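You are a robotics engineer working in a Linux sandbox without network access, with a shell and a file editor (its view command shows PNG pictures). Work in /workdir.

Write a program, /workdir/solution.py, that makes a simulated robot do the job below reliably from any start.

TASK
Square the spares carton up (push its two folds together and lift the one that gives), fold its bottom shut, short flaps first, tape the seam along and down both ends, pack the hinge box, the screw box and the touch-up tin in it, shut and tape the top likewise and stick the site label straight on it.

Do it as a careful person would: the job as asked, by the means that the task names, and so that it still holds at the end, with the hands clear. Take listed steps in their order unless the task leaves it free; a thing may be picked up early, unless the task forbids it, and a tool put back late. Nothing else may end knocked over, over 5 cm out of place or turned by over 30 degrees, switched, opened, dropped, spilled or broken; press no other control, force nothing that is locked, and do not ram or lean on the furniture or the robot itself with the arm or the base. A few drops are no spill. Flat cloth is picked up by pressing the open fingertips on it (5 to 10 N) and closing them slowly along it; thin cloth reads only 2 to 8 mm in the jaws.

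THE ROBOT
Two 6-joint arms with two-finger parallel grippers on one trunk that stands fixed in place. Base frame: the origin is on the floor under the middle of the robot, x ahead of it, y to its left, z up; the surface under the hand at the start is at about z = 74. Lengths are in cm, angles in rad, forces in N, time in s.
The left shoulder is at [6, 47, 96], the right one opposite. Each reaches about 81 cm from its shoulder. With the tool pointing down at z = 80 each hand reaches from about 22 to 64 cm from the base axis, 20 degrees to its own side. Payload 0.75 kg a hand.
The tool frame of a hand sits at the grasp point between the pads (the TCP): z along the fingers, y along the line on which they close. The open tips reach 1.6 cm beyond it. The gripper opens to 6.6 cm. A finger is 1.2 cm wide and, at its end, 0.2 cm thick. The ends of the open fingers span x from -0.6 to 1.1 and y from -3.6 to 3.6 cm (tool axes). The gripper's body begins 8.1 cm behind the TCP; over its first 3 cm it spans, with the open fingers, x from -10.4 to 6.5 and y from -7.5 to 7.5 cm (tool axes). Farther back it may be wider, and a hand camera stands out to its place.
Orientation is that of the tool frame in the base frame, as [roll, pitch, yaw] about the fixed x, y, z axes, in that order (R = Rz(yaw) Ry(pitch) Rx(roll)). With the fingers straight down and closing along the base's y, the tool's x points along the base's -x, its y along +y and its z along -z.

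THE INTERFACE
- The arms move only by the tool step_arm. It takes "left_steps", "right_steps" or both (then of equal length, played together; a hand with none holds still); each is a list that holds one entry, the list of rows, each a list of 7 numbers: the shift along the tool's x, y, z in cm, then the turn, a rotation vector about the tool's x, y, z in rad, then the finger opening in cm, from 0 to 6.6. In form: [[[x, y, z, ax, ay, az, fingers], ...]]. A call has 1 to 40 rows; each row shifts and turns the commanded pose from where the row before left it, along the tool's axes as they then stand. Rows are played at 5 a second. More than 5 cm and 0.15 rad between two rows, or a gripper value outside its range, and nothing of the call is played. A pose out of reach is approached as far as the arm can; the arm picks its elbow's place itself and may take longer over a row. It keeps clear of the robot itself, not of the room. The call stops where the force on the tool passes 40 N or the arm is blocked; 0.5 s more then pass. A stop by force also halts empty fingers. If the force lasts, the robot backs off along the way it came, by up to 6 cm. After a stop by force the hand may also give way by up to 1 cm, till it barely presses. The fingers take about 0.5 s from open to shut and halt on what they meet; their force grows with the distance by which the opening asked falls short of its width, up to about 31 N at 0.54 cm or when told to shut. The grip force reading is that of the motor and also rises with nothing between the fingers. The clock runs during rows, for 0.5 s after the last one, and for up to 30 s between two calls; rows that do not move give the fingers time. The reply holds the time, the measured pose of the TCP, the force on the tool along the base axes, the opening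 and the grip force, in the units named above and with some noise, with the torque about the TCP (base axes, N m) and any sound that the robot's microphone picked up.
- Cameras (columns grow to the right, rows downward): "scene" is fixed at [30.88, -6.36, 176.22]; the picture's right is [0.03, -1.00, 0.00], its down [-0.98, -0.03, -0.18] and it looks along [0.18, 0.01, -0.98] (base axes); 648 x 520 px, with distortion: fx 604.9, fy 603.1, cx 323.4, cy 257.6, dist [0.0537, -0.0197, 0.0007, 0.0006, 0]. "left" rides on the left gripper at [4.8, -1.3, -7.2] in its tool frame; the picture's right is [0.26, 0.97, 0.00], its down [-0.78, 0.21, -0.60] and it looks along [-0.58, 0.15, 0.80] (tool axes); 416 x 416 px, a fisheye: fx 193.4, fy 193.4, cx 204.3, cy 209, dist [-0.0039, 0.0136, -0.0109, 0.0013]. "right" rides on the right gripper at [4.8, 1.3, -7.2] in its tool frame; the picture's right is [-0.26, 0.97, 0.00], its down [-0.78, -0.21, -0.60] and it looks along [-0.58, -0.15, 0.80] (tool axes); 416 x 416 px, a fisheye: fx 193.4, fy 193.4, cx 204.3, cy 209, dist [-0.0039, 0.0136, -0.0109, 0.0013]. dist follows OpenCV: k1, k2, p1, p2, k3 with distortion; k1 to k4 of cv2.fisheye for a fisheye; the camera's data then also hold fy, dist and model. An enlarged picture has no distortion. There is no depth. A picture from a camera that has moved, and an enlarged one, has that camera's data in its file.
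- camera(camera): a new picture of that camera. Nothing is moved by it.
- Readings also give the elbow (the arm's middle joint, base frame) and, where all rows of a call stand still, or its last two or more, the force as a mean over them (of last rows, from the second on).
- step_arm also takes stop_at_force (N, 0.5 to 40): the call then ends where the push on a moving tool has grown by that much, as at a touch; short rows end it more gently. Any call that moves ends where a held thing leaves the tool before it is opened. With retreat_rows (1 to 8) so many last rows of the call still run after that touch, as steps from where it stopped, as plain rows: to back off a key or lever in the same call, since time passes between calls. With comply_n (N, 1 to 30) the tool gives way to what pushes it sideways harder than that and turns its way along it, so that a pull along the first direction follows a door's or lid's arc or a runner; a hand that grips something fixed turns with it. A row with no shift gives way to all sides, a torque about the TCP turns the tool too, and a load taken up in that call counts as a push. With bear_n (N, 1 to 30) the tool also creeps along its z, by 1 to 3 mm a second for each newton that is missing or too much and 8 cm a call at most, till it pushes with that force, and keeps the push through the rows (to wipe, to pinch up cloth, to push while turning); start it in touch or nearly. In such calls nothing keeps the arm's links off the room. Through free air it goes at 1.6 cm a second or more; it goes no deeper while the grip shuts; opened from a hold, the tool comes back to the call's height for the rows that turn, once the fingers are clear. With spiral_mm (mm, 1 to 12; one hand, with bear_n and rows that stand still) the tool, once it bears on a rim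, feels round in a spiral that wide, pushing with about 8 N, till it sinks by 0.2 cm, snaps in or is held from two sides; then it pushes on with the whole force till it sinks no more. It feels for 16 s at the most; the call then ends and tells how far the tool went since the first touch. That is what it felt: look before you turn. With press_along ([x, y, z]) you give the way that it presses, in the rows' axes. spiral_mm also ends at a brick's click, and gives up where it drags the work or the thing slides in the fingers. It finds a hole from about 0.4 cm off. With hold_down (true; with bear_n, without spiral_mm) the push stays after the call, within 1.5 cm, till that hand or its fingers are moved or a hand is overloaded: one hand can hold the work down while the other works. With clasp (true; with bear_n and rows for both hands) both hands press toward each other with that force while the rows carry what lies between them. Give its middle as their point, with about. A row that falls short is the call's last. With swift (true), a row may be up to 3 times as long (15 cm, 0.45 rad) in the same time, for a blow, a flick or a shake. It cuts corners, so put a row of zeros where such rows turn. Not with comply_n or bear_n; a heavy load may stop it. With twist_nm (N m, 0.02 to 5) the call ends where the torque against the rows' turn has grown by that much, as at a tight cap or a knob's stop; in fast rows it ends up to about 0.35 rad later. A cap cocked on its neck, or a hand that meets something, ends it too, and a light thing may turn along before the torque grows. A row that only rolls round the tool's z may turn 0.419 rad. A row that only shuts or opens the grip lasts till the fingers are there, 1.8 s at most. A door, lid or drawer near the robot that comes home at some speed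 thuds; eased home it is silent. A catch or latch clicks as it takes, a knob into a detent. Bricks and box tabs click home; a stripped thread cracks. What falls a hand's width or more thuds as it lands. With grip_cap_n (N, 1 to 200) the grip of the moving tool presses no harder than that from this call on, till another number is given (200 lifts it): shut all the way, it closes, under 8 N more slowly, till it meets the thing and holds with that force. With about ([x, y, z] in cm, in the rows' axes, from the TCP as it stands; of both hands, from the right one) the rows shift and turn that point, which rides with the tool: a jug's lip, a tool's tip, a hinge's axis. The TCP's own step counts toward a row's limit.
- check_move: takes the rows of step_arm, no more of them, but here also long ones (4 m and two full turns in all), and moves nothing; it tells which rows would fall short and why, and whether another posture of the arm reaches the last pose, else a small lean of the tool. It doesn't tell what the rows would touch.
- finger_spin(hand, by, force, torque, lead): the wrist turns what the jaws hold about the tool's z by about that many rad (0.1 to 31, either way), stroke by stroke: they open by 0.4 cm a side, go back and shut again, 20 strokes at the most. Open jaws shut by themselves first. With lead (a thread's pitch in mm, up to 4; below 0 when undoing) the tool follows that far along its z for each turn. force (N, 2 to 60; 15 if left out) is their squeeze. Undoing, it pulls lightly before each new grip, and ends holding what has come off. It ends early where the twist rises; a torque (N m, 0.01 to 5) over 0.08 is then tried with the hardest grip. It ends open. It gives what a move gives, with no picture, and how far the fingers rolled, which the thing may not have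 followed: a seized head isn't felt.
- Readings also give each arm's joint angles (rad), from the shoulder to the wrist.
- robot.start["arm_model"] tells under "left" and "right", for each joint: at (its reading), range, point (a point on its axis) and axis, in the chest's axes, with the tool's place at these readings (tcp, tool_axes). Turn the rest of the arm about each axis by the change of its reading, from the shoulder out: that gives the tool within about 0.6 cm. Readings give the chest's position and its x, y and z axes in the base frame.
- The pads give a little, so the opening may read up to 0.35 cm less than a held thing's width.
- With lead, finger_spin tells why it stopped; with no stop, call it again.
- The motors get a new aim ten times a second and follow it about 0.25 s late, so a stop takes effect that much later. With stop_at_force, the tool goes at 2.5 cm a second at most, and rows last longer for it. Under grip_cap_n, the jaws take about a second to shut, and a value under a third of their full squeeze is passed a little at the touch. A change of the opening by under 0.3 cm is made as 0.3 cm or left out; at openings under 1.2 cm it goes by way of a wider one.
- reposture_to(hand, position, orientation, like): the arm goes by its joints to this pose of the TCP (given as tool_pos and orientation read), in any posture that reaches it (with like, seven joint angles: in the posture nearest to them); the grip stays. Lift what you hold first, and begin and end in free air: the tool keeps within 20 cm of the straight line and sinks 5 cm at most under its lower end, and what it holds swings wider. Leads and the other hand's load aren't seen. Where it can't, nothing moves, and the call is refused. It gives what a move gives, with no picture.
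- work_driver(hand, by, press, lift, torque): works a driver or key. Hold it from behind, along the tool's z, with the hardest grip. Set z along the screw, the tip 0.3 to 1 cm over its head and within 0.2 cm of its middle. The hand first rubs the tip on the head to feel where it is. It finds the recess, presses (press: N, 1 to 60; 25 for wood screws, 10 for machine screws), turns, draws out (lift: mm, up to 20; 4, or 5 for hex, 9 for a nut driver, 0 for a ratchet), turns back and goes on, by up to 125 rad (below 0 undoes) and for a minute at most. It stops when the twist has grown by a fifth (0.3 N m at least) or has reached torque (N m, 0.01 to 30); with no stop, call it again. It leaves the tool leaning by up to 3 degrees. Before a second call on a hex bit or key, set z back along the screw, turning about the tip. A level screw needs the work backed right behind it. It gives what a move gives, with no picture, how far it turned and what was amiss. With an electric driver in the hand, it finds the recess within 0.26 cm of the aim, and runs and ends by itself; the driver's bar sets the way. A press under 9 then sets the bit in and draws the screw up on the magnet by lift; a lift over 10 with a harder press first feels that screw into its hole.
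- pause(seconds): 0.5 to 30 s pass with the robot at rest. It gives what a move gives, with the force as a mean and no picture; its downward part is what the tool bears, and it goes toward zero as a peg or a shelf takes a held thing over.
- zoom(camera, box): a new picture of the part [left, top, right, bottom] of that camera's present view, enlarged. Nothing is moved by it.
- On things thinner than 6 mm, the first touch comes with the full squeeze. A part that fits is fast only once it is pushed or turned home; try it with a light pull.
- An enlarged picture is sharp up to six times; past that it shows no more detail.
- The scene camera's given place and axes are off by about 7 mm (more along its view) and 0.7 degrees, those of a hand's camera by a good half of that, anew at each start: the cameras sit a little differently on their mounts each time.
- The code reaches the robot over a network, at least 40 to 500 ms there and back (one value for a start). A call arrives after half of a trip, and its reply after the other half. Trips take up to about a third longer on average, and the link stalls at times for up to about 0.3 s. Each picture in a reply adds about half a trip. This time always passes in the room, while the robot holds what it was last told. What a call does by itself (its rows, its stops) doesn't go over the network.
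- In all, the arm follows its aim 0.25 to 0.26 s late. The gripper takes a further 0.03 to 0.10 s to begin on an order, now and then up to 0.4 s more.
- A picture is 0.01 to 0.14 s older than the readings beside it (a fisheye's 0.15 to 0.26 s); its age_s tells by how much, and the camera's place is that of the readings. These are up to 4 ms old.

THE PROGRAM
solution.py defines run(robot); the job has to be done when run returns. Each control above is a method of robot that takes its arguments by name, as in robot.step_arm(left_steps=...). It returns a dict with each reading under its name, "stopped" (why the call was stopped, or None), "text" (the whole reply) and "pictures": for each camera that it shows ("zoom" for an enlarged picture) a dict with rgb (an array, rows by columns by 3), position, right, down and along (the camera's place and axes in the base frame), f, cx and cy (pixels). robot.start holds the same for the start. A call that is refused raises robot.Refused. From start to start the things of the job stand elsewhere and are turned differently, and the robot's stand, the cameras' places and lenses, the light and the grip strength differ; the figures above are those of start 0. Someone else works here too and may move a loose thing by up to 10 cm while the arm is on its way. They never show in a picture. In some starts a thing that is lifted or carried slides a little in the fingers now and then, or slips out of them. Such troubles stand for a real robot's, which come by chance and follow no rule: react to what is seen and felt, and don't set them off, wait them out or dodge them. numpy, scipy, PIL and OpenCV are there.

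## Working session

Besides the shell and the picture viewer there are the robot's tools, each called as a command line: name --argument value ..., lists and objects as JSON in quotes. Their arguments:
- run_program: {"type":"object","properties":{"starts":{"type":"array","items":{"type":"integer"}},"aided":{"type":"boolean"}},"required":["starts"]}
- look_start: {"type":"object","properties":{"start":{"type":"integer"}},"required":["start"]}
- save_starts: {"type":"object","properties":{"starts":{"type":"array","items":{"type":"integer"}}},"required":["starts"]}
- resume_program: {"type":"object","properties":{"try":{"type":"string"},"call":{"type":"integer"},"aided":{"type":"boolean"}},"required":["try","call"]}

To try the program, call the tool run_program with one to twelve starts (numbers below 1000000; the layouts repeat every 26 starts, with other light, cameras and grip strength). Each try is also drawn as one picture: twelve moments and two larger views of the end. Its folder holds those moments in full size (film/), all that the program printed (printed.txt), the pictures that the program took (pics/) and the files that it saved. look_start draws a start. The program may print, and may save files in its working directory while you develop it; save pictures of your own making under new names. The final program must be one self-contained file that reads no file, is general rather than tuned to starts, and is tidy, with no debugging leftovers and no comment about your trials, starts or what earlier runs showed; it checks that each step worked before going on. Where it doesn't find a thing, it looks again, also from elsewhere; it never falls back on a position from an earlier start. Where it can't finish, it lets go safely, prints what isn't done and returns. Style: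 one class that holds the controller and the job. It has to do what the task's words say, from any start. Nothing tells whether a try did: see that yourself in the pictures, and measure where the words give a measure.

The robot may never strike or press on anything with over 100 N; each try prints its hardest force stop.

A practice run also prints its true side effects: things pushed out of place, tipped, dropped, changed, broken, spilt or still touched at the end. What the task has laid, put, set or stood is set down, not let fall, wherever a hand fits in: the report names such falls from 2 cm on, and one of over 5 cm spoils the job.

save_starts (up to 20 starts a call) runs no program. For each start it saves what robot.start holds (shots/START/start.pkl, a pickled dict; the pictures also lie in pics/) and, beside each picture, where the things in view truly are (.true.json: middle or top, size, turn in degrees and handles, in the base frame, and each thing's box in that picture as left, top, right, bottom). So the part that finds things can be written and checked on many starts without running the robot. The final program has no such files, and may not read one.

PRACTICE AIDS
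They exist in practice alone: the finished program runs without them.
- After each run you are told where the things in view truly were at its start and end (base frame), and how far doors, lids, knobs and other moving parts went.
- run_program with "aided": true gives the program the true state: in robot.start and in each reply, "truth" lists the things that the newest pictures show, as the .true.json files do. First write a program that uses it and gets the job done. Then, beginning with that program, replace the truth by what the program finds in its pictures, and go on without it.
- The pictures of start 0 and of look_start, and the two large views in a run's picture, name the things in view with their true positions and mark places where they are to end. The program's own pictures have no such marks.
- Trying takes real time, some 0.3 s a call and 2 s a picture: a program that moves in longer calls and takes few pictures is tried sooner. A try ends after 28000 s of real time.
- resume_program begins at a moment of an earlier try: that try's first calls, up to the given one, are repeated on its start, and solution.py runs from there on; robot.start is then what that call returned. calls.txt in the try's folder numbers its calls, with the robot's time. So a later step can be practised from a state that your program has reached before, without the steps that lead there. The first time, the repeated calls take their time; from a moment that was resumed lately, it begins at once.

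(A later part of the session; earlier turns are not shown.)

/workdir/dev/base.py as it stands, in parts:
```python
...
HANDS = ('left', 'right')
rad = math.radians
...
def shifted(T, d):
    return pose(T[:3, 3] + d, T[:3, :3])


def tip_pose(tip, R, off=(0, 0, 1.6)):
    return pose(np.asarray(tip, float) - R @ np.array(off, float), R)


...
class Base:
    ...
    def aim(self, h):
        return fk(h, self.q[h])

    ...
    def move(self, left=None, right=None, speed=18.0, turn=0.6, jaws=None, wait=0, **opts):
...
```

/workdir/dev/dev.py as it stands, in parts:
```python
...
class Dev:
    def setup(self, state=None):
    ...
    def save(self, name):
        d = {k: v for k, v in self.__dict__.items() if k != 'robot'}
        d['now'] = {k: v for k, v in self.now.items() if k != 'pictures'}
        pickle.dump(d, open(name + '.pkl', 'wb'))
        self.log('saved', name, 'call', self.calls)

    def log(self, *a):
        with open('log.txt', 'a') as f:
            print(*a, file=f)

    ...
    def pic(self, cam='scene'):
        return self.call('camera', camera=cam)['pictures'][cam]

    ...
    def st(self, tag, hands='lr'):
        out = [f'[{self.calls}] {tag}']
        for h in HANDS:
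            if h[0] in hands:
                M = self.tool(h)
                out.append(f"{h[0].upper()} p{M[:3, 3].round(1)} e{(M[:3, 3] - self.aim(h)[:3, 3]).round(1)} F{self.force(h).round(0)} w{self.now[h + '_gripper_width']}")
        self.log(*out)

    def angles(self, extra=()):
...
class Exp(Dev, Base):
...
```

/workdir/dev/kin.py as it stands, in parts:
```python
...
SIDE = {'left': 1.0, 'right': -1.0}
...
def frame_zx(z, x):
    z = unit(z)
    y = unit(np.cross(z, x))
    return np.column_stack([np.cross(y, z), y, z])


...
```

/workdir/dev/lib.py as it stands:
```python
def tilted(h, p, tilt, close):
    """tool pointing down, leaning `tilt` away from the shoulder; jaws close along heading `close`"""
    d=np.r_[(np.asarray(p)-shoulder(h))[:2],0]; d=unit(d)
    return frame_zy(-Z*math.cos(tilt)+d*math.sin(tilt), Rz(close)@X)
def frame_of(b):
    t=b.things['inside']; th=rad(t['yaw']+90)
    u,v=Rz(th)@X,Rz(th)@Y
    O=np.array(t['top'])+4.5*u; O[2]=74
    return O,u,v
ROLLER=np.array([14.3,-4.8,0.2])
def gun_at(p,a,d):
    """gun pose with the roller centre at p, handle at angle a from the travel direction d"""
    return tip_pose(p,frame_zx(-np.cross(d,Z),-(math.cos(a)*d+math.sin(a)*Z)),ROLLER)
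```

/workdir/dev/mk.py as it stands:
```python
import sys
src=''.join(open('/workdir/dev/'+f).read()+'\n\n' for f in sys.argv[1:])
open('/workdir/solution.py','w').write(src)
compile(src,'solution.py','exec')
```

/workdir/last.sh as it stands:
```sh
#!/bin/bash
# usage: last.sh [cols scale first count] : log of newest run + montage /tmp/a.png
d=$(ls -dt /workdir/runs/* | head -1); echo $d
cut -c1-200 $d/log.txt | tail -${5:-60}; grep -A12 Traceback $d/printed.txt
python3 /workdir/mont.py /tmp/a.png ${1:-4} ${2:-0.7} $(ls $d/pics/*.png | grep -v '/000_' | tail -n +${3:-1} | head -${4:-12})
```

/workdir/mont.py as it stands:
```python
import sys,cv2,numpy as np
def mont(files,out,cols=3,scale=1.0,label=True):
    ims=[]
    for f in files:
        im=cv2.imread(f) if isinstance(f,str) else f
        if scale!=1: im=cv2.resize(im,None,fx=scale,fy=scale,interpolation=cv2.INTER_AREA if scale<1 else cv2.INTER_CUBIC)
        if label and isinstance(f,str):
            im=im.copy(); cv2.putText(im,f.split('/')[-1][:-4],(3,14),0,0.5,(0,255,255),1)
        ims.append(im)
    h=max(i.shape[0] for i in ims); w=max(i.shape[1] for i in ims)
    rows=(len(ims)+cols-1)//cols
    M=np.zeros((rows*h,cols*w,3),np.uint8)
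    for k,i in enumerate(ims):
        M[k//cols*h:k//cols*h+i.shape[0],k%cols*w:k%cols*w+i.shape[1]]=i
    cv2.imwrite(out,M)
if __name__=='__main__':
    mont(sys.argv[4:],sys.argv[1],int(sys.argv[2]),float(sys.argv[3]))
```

run_program --starts '[26]' --aided true

```text
start 26: the program ran to its end; ended at 2 s after 19 calls; force stops 0; side effects: none; picture: runs/020_start26/film.png
truly, at the start (base frame, cm): spares carton middle [50.0, -11.5, 74.2], turned -90.0 degrees; hinge box middle [45.9, 22.0, 75.8], turned -91.0 degrees; spares carton inside top [45.5, -11.5, 82.8], turned -90.0 degrees; screw box middle [46.3, 9.3, 75.9], turned -115.0 degrees; touch-up tin middle [33.6, 8.6, 76.0], turned -113.0 degrees; site label middle [60.5, 13.0, 81.5], turned -90.0 degrees; spares carton back bottom flap middle [40.6, -28.5, 75.2], turned to 0.0 degrees (shut 90.0, open 0.0); spares carton back wall middle [50.0, -28.5, 75.2], turned to 178.0 degrees (shut 90.0, open 0.0); spares carton front bottom flap middle [40.6, -11.5, 74.2], turned to 0.0 degrees (shut 90.0, open 0.0); spares carton left bottom flap middle [41.0, -8.0, 74.9], turned to 0.0 degrees (shut 90.0, open 0.0); spares carton left wall middle [50.0, -8.0, 74.9], turned to 2.0 degrees (shut 90.0, open 0.0); spares carton back top flap middle [59.4, -28.5, 75.2], turned to 0.0 degrees (shut 90.0, open 0.0); spares carton front top flap middle [59.4, -11.5, 74.2], turned to 0.0 degrees (shut 90.0, open 0.0); spares carton left top flap middle [59.0, -8.0, 74.9], turned to 0.0 degrees (shut 90.0, open 0.0); label feeder middle [63.1, 13.0, 77.7], turned -90.0 degrees; red tape gun middle [50.9, -53.3, 76.9], turned 5.0 degrees
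truly, at the end (base frame, cm): spares carton middle [50.0, -11.5, 74.2], turned -90.0 degrees; hinge box middle [45.9, 22.0, 75.8], turned -91.0 degrees; spares carton inside top [45.5, -11.5, 82.8], turned -90.0 degrees; screw box middle [46.3, 9.3, 75.9], turned -115.0 degrees; touch-up tin middle [33.6, 8.6, 76.0], turned -113.0 degrees; site label middle [60.5, 13.0, 81.5], turned -90.0 degrees; spares carton back bottom flap middle [40.6, -28.5, 75.2], turned to 0.0 degrees (shut 90.0, open 0.0); spares carton back wall middle [50.0, -28.5, 75.2], turned to 178.0 degrees (shut 90.0, open 0.0); spares carton front bottom flap middle [40.6, -11.5, 74.2], turned to 0.0 degrees (shut 90.0, open 0.0); spares carton left bottom flap middle [41.0, -8.0, 74.9], turned to 0.0 degrees (shut 90.0, open 0.0); spares carton left wall middle [50.0, -8.0, 74.9], turned to 2.0 degrees (shut 90.0, open 0.0); spares carton back top flap middle [59.4, -28.5, 75.2], turned to 0.0 degrees (shut 90.0, open 0.0); spares carton front top flap middle [59.4, -11.5, 74.2], turned to 0.0 degrees (shut 90.0, open 0.0); spares carton left top flap middle [59.0, -8.0, 74.9], turned to 0.0 degrees (shut 90.0, open 0.0); label feeder middle [63.1, 13.0, 77.7], turned -90.0 degrees; red tape gun middle [50.9, -53.3, 76.9], turned 5.0 degrees
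truly, parts that move: spares carton back bottom flap turns from 90 (shut) to 0 (open) degrees: 0 at the start, 0 to 0 on the way, 0 at the end; spares carton back wall turns from 90 (shut) to 0 (open) degrees: 178 at the start, 178 to 178 on the way, 178 at the end; spares carton front bottom flap turns from 90 (shut) to 0 (open) degrees: 0 at the start, 0 to 0 on the way, 0 at the end; spares carton left bottom flap turns from 90 (shut) to 0 (open) degrees: 0 at the start, 0 to 0 on the way, 0 at the end; spares carton left wall turns from 90 (shut) to 0 (open) degrees: 2 at the start, 2 to 2 on the way, 2 at the end; spares carton back top flap turns from 90 (shut) to 0 (open) degrees: 0 at the start, 0 to 0 on the way, 0 at the end; spares carton front top flap turns from 90 (shut) to 0 (open) degrees: 0 at the start, 0 to 0 on the way, 0 at the end; spares carton left top flap turns from 90 (shut) to 0 (open) degrees: 0 at the start, 0 to 0 on the way, 0 at the end
```

```bash
cd /workdir; cut -c1-330 $(ls -dt runs/* | head -1)/log.txt; python3 mont.py /tmp/a.png 3 1 shots/11/pics/000_scene.png shots/6/pics/000_scene.png shots/18/pics/000_scene.png
```

```text
down x 10 left hand would fall short: row 2 (row 2: the arm would meet the robot's body; short by 14.7 cm and 0.0 rad; no clear posture reaches the last pose from here)
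down x 16 left hand would fall short: row 2 (row 2: the arm would meet the robot's body; short by 14.8 cm and 0.0 rad; no clear posture reaches the last pose from here)
down x 20 left hand would fall short: row 2 (row 2: the arm would meet the robot's body; short by 8.8 cm and 0.0 rad; no clear posture reaches the last pose from here; it does with the tool turned by [0.0, 0.524, 0.0] rad about the base axes)
down x 22 left hand would fall short: row 2 (row 2: the arm would meet the robot's body; short by 6.1 cm and 0.0 rad; no clear posture reaches the last pose from here; it does with the tool turned by [0.0, 0.262, 0.0] rad about the base axes)
down x 24 left hand would fall short: row 2 (row 2: the arm would meet the robot's body; short by 4.7 cm and 0.0 rad; no clear posture reaches the last pose from here; it does with the tool turned by [-0.192, 0.192, 0.0] rad about the base axes)
down x 26 every row is in reach
down x 28 every row is in reach
horiz z 74 left hand would fall short: row 3, 4 (row 3: joint 2 at its end (1 is at the shoulder); short by 1.2 cm and 0.0 rad; no clear posture reaches the last pose from here)
horiz z 78 left hand would fall short: row 4 (row 4: the arm would meet the robot's body; short by 18.7 cm and 0.0 rad; no clear posture reaches the last pose from here)
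horiz z 82 left hand would fall short: row 4 (row 4: the arm would meet the robot's body; short by 17.9 cm and 0.0 rad; no clear posture reaches the last pose from here)
horiz z 86 left hand would fall short: row 4 (row 4: the arm would meet the robot's body; short by 13.3 cm and 0.0 rad; no clear posture reaches the last pose from here)
horiz z 90 left hand would fall short: row 4 (row 4: the arm would meet the robot's body; short by 9.3 cm and 0.0 rad; no clear posture reaches the last pose from here; it does with the tool turned by [0.0, 0.367, -0.367] rad about the base axes)
horiz z 94 left hand would fall short: row 4 (row 4: the arm would meet the robot's body; short by 7.5 cm and 0.0 rad; no clear posture reaches the last pose from here; it does with the tool turned by [0.0, 0.192, -0.192] rad about the base axes)
side z 78 left hand would fall short: row 1, 2, 3, 4 (row 1: the arm is stretched; short by 2.7 cm and 0.244 rad; no clear posture reaches the last pose from here)
side z 82 left hand would fall short: row 1, 2, 3, 4 (row 1: the arm is stretched; short by 2.7 cm and 0.244 rad; no clear posture reaches the last pose from here)
side z 86 left hand would fall short: row 1, 2, 3, 4 (row 1: the arm is stretched; short by 2.7 cm and 0.244 rad; no clear posture reaches the last pose from here)
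side z 90 left hand would fall short: row 1, 2, 3, 4 (row 1: the arm is stretched; short by 2.7 cm and 0.244 rad; no clear posture reaches the last pose from here; it does with the tool turned by [0.367, 0.0, -0.367] rad about the base axes)
side z 94 left hand would fall short: row 1, 2, 3, 4 (row 1: the arm is stretched; short by 2.7 cm and 0.244 rad; no clear posture reaches the last pose from here; it does with the tool turned by [0.192, 0.0, -0.192] rad about the base axes)
hands left hand would fall short: row 1 (row 1: the arm is stretched; short by 10.5 cm and 0.0 rad; no clear posture reaches the last pose from here)
```

View /tmp/a.png

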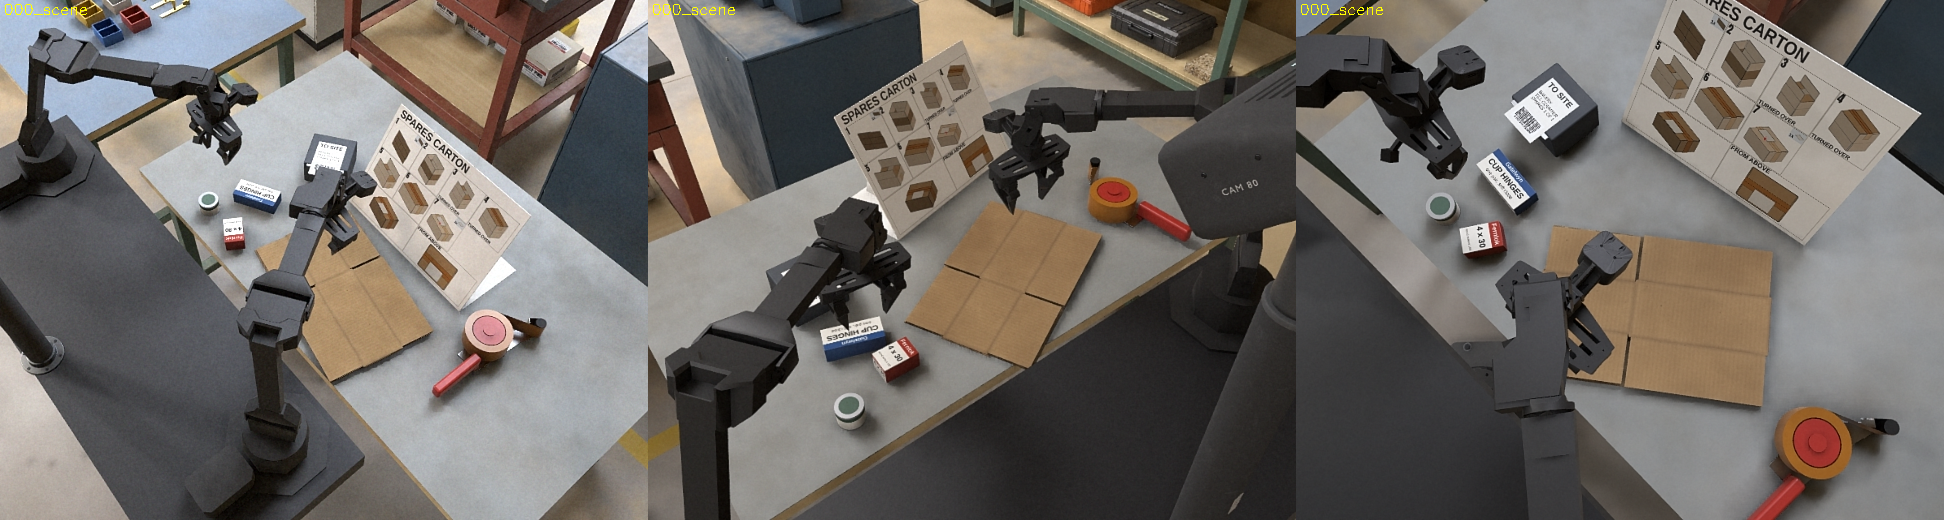

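```bash
cd /workdir
cd dev; cat >> lib.py <<'E'
def clasp_pose(h,C,u,v,rho,half,t=30,flip=False):
    m=SIDE[h]; s=math.cos(rho)*Z+math.sin(rho)*u; t=rad(t)
    z=-m*v*math.cos(t)-s*math.sin(t)
    R=frame_zx(z,-s if flip else s)
    return tip_pose(C+m*half*v,R,(-0.6 if flip else 0.6,0,1.6))
E
cat > e13.py <<'E'
def run(robot):
    b=Exp(robot).setup('/workdir/runs/015_start26/s3.pkl')
    O,u,v=frame_of(b)
    def look(tag,cam='scene'): b.st(tag); b.pic(cam); b.angles()
    b.move(right=shifted(b.aim('right'),-0.3*v),left=shifted(b.aim('left'),2*v+1*Z),speed=3)
    b.move(left=shifted(b.aim('left'),3*v-2*u+8*Z)); b.pic()
    O,u,v=frame_of(b); C=O+8.9*Z
    b.move(left=[clasp_pose('left',C,u,v,rad(-45),15),clasp_pose('left',C,u,v,rad(-45),12.8)],jaws={'left':6.6}); look('left at'); b.log(b.q)
    b.move(right=[clasp_pose('right',C+4*Z,u,v,rad(-20),12.6,45),clasp_pose('right',C,u,v,rad(-45),12.4)],jaws={'right':6.6},speed=6); look('right at')
    both=lambda C,rho,half:{h:clasp_pose(h,C,u,v,rad(rho),half) for h in HANDS}
    def path(*ks): return {h:[k[h] for k in ks] for h in HANDS}
    b.move(**both(C,-45,11.2),speed=4); look('squeezed')
    b.save('s4')
    C2=np.array([41,-7,74.])
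    b.move(**path(both(C+7*Z,-45,11.2),both(C2+18*Z,-20,11.2),both(C2+18*Z,15,11.2),both(C2+17*Z,45,11.2)),speed=10); look('turned'); b.log(b.q)
    b.save('s5')
    b.move(**both(C2+13.8*Z,45,11.2),speed=5); look('down')
    b.move(**both(C2+13.8*Z,45,15),speed=5); look('released')
    b.save('s6')
E
python3 mk.py kin.py base.py dev.py lib.py e13.py
```

```text
(no output)
```

resume_program --try "015_start26" --call 43 --aided true

```text
start 26: the program ran to its end; ended at 88 s after 15 calls; force stops 1, the hardest at 42 N; side effects: site carton right top is still touched; picture: runs/021_start26/film.png
truly, at the start (base frame, cm): spares carton middle [50.0, -11.5, 74.2], turned -90.0 degrees; hinge box middle [45.9, 22.0, 75.8], turned -91.0 degrees; spares carton inside top [45.5, -11.5, 82.8], turned -90.0 degrees; screw box middle [46.3, 9.3, 75.9], turned -115.0 degrees; touch-up tin middle [33.6, 8.6, 76.0], turned -113.0 degrees; site label middle [60.5, 13.0, 81.5], turned -90.0 degrees; spares carton back bottom flap middle [40.6, -28.5, 75.2], turned to 0.0 degrees (shut 90.0, open 0.0); spares carton back wall middle [50.0, -28.5, 75.2], turned to 178.0 degrees (shut 90.0, open 0.0); spares carton front bottom flap middle [40.6, -11.5, 74.2], turned to 0.0 degrees (shut 90.0, open 0.0); spares carton left bottom flap middle [41.0, -8.0, 74.9], turned to 0.0 degrees (shut 90.0, open 0.0); spares carton left wall middle [50.0, -8.0, 74.9], turned to 2.0 degrees (shut 90.0, open 0.0); spares carton back top flap middle [59.4, -28.5, 75.2], turned to 0.0 degrees (shut 90.0, open 0.0); spares carton front top flap middle [59.4, -11.5, 74.2], turned to 0.0 degrees (shut 90.0, open 0.0); spares carton left top flap middle [59.0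, -8.0, 74.9], turned to 0.0 degrees (shut 90.0, open 0.0); label feeder middle [63.1, 13.0, 77.7], turned -90.0 degrees; red tape gun middle [50.9, -53.3, 76.9], turned 5.0 degrees
truly, at the end (base frame, cm): spares carton middle [42.2, 1.3, 74.9], turned -116.0 degrees; hinge box middle [53.9, 36.2, 75.8], turned -90.0 degrees; spares carton inside top [38.1, 3.6, 83.4], turned -116.0 degrees; screw box middle [43.2, 39.1, 75.9], turned -115.0 degrees; site label middle [60.5, 13.0, 81.5], turned -90.0 degrees; spares carton left wall middle [45.0, 7.5, 81.3], turned to 48.6 degrees (shut 90.0, open 0.0); spares carton right top flap middle [42.5, -18.2, 82.3], turned to 1.1 degrees (shut 90.0, open 0.0); spares carton left bottom flap middle [36.9, 11.4, 81.0], turned to 0.0 degrees (shut 90.0, open 0.0); spares carton right wall middle [34.4, -14.4, 82.0], turned to 48.6 degrees (shut 90.0, open 0.0); spares carton back top flap middle [45.6, -12.3, 88.7], turned to 0.0 degrees (shut 90.0, open 0.0); spares carton left top flap middle [53.1, 3.5, 81.6], turned to 0.6 degrees (shut 90.0, open 0.0); spares carton back wall middle [37.2, -8.2, 88.4], turned to 131.4 degrees (shut 90.0, open 0.0); spares carton front bottom flap middle [33.8, 5.4, 74.7], turned to 1.1 degrees (shut 90.0, open 0.0); spares carton front top flap middle [50.7, -2.8, 75.2], turned to 0.1 degrees (shut 90.0, open 0.0); spares carton right bottom flap middle [26.3, -10.4, 81.7], turned to -0.0 degrees (shut 90.0, open 0.0); spares carton back bottom flap middle [28.7, -4.1, 88.1], turned to 0.0 degrees (shut 90.0, open 0.0)
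truly, parts that move: spares carton back bottom flap turns from 90 (shut) to 0 (open) degrees: 0 at the start, 0 to 0 on the way, 0 at the end; spares carton back wall turns from 90 (shut) to 0 (open) degrees: 178 at the start, 90.8 to 178 on the way, 131.4 at the end; spares carton front bottom flap turns from 90 (shut) to 0 (open) degrees: 0 at the start, 0 to 1.1 on the way, 1.1 at the end; spares carton left bottom flap turns from 90 (shut) to 0 (open) degrees: 0 at the start, 0 to 0 on the way, 0 at the end; spares carton left wall turns from 90 (shut) to 0 (open) degrees: 2 at the start, 2 to 89.2 on the way, 48.6 at the end; spares carton back top flap turns from 90 (shut) to 0 (open) degrees: 0 at the start, 0 to 0 on the way, 0 at the end; spares carton front top flap turns from 90 (shut) to 0 (open) degrees: 0 at the start, 0 to 0.2 on the way, 0.1 at the end; spares carton left top flap turns from 90 (shut) to 0 (open) degrees: 0 at the start, 0 to 0.6 on the way, 0.6 at the end
```

```bash
cd /workdir; ./last.sh 3 0.7 3 8
```

```text
/workdir/runs/021_start26
[47] left at L p[46.7  6.  83.1] e[-0.5 -0.3 -0. ] F[-5.  3.  3.] w6.59 R p[ 43.4 -22.3  92.4] e[ 0.5 -0.3  0.6] F[ 4. -0.  7.] w4.0
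      bbf=0.0 fbf=0.0 lbf=0.0 rbf=-0.0 btf=0.0 ftf=0.2 ltf=0.0 rtf=-0.0 bw=94.4 lw=85.6 rw=85.6 | spares carton [45.6, -7.8, 74.2] y-96.0 t0
{'left': array([ 0.56,  0.74,  1.75,  2.06,  0.8 , -0.25]), 'right': array([0.41, 0.24, 1.83, 0.55, 0.89, 1.77])}
  NOTE 49 stopped in row 8 (right hand): the force on the tool passed its limit at 42 N (the readings are from after the stop); the commanded pose is now the measured one
[49] right at L p[47.9  7.1 83. ] e[0. 0. 0.] F[0. 2. 0.] w6.59 R p[ 43.6 -20.7  92.2] e[0. 0. 0.] F[-2. -2. -2.] w6.6
      bbf=0.0 fbf=1.0 lbf=0.0 rbf=-0.0 btf=0.0 ftf=0.1 ltf=0.0 rtf=-0.0 bw=91.4 lw=88.6 rw=88.6 | spares carton [44.9, -6.8, 74.4] y-100.0 t1
[51] squeezed L p[46.9  4.6 83.3] e[-0.  -0.1  0.2] F[-2.  4.  2.] w6.59 R p[ 44.1 -20.7  83.6] e[0.3 0.3 0.5] F[ 0. -0.  2.] w6.59
      bbf=0.0 fbf=1.0 lbf=0.0 rbf=-0.0 btf=0.0 ftf=0.1 ltf=0.2 rtf=-0.0 bw=136.9 lw=43.1 rw=43.1 | spares carton [47.3, -5.3, 77.9] y-88.0 t18 | inside [42.8, -2.8, 86.1] y-88.0 tNone
saved s4 call 52
[53] turned L p[42.8  5.8 91.4] e[0.  0.  0.2] F[-6.  4.  3.] w6.59 R p[ 39.8 -19.4  91.6] e[0.1 0.4 0.4] F[-6. -2.  1.] w6.59
      bbf=0.0 fbf=0.9 lbf=0.0 rbf=-0.0 btf=0.0 ftf=0.1 ltf=0.3 rtf=-0.0 bw=135.9 lw=44.1 rw=44.1 | spares carton [43.0, 0.2, 77.8] y-112.0 t17 | inside [39.8, 4.2, 86.0] y-112.0 tNone
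{'left': array([0.5 , 0.81, 1.26, 1.24, 1.41, 1.96]), 'right': array([0.23, 0.47, 1.91, 1.29, 1.33, 1.64])}
saved s5 call 54
[55] down L p[42.9  5.8 88.4] e[ 0.2 -0.   0.4] F[ 2. -1.  3.] w6.58 R p[ 40.1 -19.4  88.5] e[0.4 0.4 0.5] F[-0. -1.  1.] w6.59
      bbf=0.0 fbf=0.9 lbf=0.0 rbf=-0.0 btf=0.0 ftf=0.1 ltf=0.3 rtf=-0.0 bw=142.5 lw=37.5 rw=37.5 | spares carton [43.0, 0.2, 77.7] y-111.0 t17 | inside [39.8, 4.2, 86.0] y-111.0 tNone
[57] released L p[43.1  9.5 88.4] e[-0.1 -0.1  0.4] F[ 8. -4. -4.] w6.59 R p[ 39.3 -23.2  88.7] e[0.2 0.4 0.7] F[ 5.  1. -4.] w6.6
      bbf=0.0 fbf=1.1 lbf=0.0 rbf=-0.0 btf=0.0 ftf=0.1 ltf=0.6 rtf=1.1 bw=131.4 lw=48.6 rw=48.6 | spares carton [42.2, 1.3, 74.9] y-116.0 t3 | inside [38.1, 3.6, 83.4] y-116.0 tNone
saved s6 call 58
```

View /tmp/a.png

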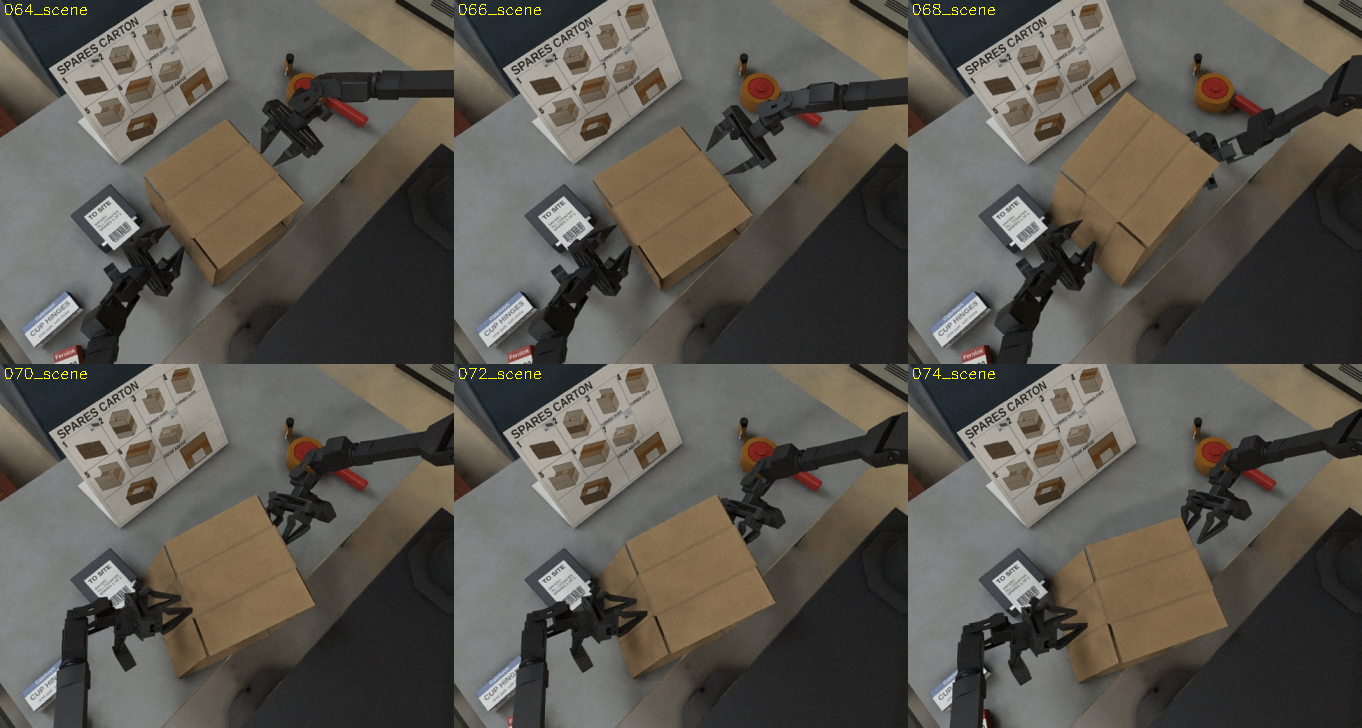

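```bash
cd /workdir/dev; cat > e14.py <<'E'
def run(robot):
    b=Exp(robot).setup('/workdir/runs/015_start26/s3.pkl')
    def look(tag,cam='right'): b.st(tag,'r'); b.pic(cam); b.angles()
    b.move(right=shifted(b.aim('right'),-0.3*Y),left=shifted(b.aim('left'),2*Y+1*Z),speed=3)
    b.move(left=shifted(b.aim('left'),14*Y-4*X+16*Z)); b.pic()
    O,u,v=frame_of(b)
    def RR(a): return frame_zx(-Z*math.cos(a)+v*math.sin(a), v)
    def arc(ph,a=28,dn=0.3):
        f=rad(ph); return tip_pose(O+(-12-(17-dn)*math.cos(f))*v+(0.4+(17-dn)*math.sin(f))*Z,RR(rad(a)),(0.6,0,1.6))
    cur=90
    for over,back in ((105,(95,85,75,65)),(120,(110,100,90,80))):
        b.move(right=[arc(a) for a in np.linspace(cur,over,5)],speed=6); look(f'over {over}')
        for a in back:
            b.move(right=arc(a,dn=0.1),speed=6); look(f'back {a}')
        cur=back[-1]
    b.pic(); b.angles(); b.save('s4')
E
python3 mk.py kin.py base.py dev.py lib.py e14.py
```

```text
(no output)
```

resume_program --try "015_start26" --call 43 --aided true

```text
start 26: the program ran to its end; ended at 90 s after 24 calls; force stops 0; side effects: none; picture: runs/022_start26/film.png
truly, at the start (base frame, cm): spares carton middle [50.0, -11.5, 74.2], turned -90.0 degrees; hinge box middle [45.9, 22.0, 75.8], turned -91.0 degrees; spares carton inside top [45.5, -11.5, 82.8], turned -90.0 degrees; screw box middle [46.3, 9.3, 75.9], turned -115.0 degrees; touch-up tin middle [33.6, 8.6, 76.0], turned -113.0 degrees; site label middle [60.5, 13.0, 81.5], turned -90.0 degrees; spares carton back bottom flap middle [40.6, -28.5, 75.2], turned to 0.0 degrees (shut 90.0, open 0.0); spares carton back wall middle [50.0, -28.5, 75.2], turned to 178.0 degrees (shut 90.0, open 0.0); spares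 carton front bottom flap middle [40.6, -11.5, 74.2], turned to 0.0 degrees (shut 90.0, open 0.0); spares carton left bottom flap middle [41.0, -8.0, 74.9], turned to 0.0 degrees (shut 90.0, open 0.0); spares carton left wall middle [50.0, -8.0, 74.9], turned to 2.0 degrees (shut 90.0, open 0.0); spares carton back top flap middle [59.4, -28.5, 75.2], turned to 0.0 degrees (shut 90.0, open 0.0); spares carton front top flap middle [59.4, -11.5, 74.2], turned to 0.0 degrees (shut 90.0, open 0.0); spares carton left top flap middle [59.0, -8.0, 74.9], turned to 0.0 degrees (shut 90.0, open 0.0); label feeder middle [63.1, 13.0, 77.7], turned -90.0 degrees; red tape gun middle [50.9, -53.3, 76.9], turned 5.0 degrees
truly, at the end (base frame, cm): spares carton middle [46.1, -5.3, 74.2], turned -97.0 degrees; hinge box middle [53.9, 36.2, 75.8], turned -90.0 degrees; spares carton inside top [41.7, -4.8, 82.8], turned -97.0 degrees; screw box middle [43.2, 39.1, 75.9], turned -115.0 degrees; site label middle [60.5, 13.0, 81.5], turned -90.0 degrees; spares carton back wall middle [44.5, -19.2, 84.3], turned to 145.0 degrees (shut 90.0, open 0.0); spares carton back bottom flap middle [35.2, -18.1, 84.3], turned to 0.0 degrees (shut 90.0, open 0.0); spares carton back top flap middle [53.9, -20.2, 84.3], turned to 0.0 degrees (shut 90.0, open 0.0); spares carton right bottom flap middle [35.0, -23.2, 79.1], turned to -0.0 degrees (shut 90.0, open 0.0); spares carton left bottom flap middle [37.8, 0.8, 79.4], turned to 0.0 degrees (shut 90.0, open 0.0); spares carton left wall middle [46.7, -0.2, 79.4], turned to 35.0 degrees (shut 90.0, open 0.0); label feeder middle [63.1, 13.0, 77.7], turned -90.0 degrees; spares carton front bottom flap middle [36.8, -4.3, 74.2], turned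 to 0.0 degrees (shut 90.0, open 0.0); spares carton front top flap middle [55.4, -6.4, 74.2], turned to 0.2 degrees (shut 90.0, open 0.0); spares carton left top flap middle [55.7, -1.3, 79.4], turned to 0.0 degrees (shut 90.0, open 0.0); red tape gun middle [50.9, -53.3, 76.9], turned 5.0 degrees
truly, parts that move: spares carton back bottom flap turns from 90 (shut) to 0 (open) degrees: 0 at the start, 0 to 0 on the way, 0 at the end; spares carton back wall turns from 90 (shut) to 0 (open) degrees: 178 at the start, 76.5 to 178 on the way, 145 at the end; spares carton front bottom flap turns from 90 (shut) to 0 (open) degrees: 0 at the start, 0 to 0 on the way, 0 at the end; spares carton left bottom flap turns from 90 (shut) to 0 (open) degrees: 0 at the start, 0 to 0 on the way, 0 at the end; spares carton left wall turns from 90 (shut) to 0 (open) degrees: 2 at the start, 2 to 103.5 on the way, 35 at the end; spares carton back top flap turns from 90 (shut) to 0 (open) degrees: 0 at the start, 0 to 0 on the way, 0 at the end; spares carton front top flap turns from 90 (shut) to 0 (open) degrees: 0 at the start, 0 to 0.2 on the way, 0.2 at the end; spares carton left top flap turns from 90 (shut) to 0 (open) degrees: 0 at the start, 0 to 0 on the way, 0 at the end
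```

```bash
cd /workdir; ./last.sh 3 0.7 3 8 | sed 's/.*lw=/lw=/'
```

```text
/workdir/runs/022_start26
[47] over 105 R p[ 44.5 -16.7  92. ] e[-0.   0.3  0.3] F[-5. -2.  8.] w4.01
lw=103.5 rw=103.5 | spares carton [46.0, -7.5, 74.2] y-96.0 t0
[49] back 95 R p[ 44.1 -20.   92.4] e[-0.  -0.1  0. ] F[6. 2. 1.] w4.0
lw=92.1 rw=92.1 | spares carton [46.0, -7.5, 74.2] y-96.0 t0
[51] back 85 R p[ 43.7 -23.   92.1] e[-0.  -0.2 -0.2] F[ 6.  3. -2.] w4.0
lw=79.8 rw=79.8 | spares carton [46.0, -6.9, 74.2] y-97.0 t0
[53] back 75 R p[ 43.4 -25.8  91.8] e[-0.1 -0.1 -0.1] F[ 6.  3. -1.] w4.0
lw=35.0 rw=35.0 | spares carton [46.1, -5.3, 74.2] y-97.0 t0 | inside [41.7, -4.8, 82.8] y-97.0 tNone
[55] back 65 R p[ 43.2 -28.5  90.8] e[ 0.1 -0.  -0. ] F[ 6.  2. -1.] w4.0
lw=35.0 rw=35.0 | spares carton [46.1, -5.3, 74.2] y-97.0 t0 | inside [41.7, -4.8, 82.8] y-97.0 tNone
[57] over 120 R p[ 44.9 -13.2  89.5] e[-0.1 -0.2 -0.5] F[-5. -4.  0.] w4.0
lw=35.0 rw=35.0 | spares carton [46.1, -5.3, 74.2] y-97.0 t0 | inside [41.7, -4.8, 82.8] y-97.0 tNone
[59] back 110 R p[ 44.7 -15.8  91.1] e[ 0.  -0.2 -0.3] F[ 7.  4. -2.] w4.0
lw=35.0 rw=35.0 | spares carton [46.1, -5.3, 74.2] y-97.0 t0 | inside [41.7, -4.8, 82.8] y-97.0 tNone
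[61] back 100 R p[ 44.2 -18.5  92. ] e[-0.1 -0.1 -0.2] F[ 5.  3. -2.] w4.0
lw=35.0 rw=35.0 | spares carton [46.1, -5.3, 74.2] y-97.0 t0 | inside [41.7, -4.8, 82.8] y-97.0 tNone
[63] back 90 R p[ 43.9 -21.5  92.3] e[-0.  -0.1 -0.2] F[ 6.  4. -2.] w4.0
lw=35.0 rw=35.0 | spares carton [46.1, -5.3, 74.2] y-97.0 t0 | inside [41.7, -4.8, 82.8] y-97.0 tNone
[65] back 80 R p[ 43.6 -24.3  92.1] e[ 0.  -0.1 -0.1] F[ 7.  3. -2.] w4.0
lw=35.0 rw=35.0 | spares carton [46.1, -5.3, 74.2] y-97.0 t0 | inside [41.7, -4.8, 82.8] y-97.0 tNone
lw=35.0 | spares carton [46.1, -5.3, 74.2] y-97.0 t0 | inside [41.7, -4.8, 82.8] y-97.0 tNone
saved s4 call 67
```

```bash
cd /workdir && ls && ls dev && wc -l dev/*.py
```

```text
dev
last.sh
mont.py
pics
runs
shots
solution.py
start0
base.py
calib.py
calib2.py
dev.py
e1.py
e10.py
e11.py
e12.py
e13.py
e14.py
e2.py
e3.py
e4.py
e5.py
e6.py
e7.py
e8.py
e9.py
kin.py
layouts.py
lib.py
mk.py
viz.py
  170 dev/base.py
   55 dev/calib.py
   53 dev/calib2.py
   84 dev/dev.py
   41 dev/e1.py
   18 dev/e10.py
   22 dev/e11.py
   20 dev/e12.py
   19 dev/e13.py
   16 dev/e14.py
   35 dev/e2.py
   22 dev/e3.py
   16 dev/e4.py
   34 dev/e5.py
   28 dev/e6.py
   22 dev/e7.py
   17 dev/e8.py
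   22 dev/e9.py
  100 dev/kin.py
   18 dev/layouts.py
   18 dev/lib.py
    4 dev/mk.py
   34 dev/viz.py
  868 total
```

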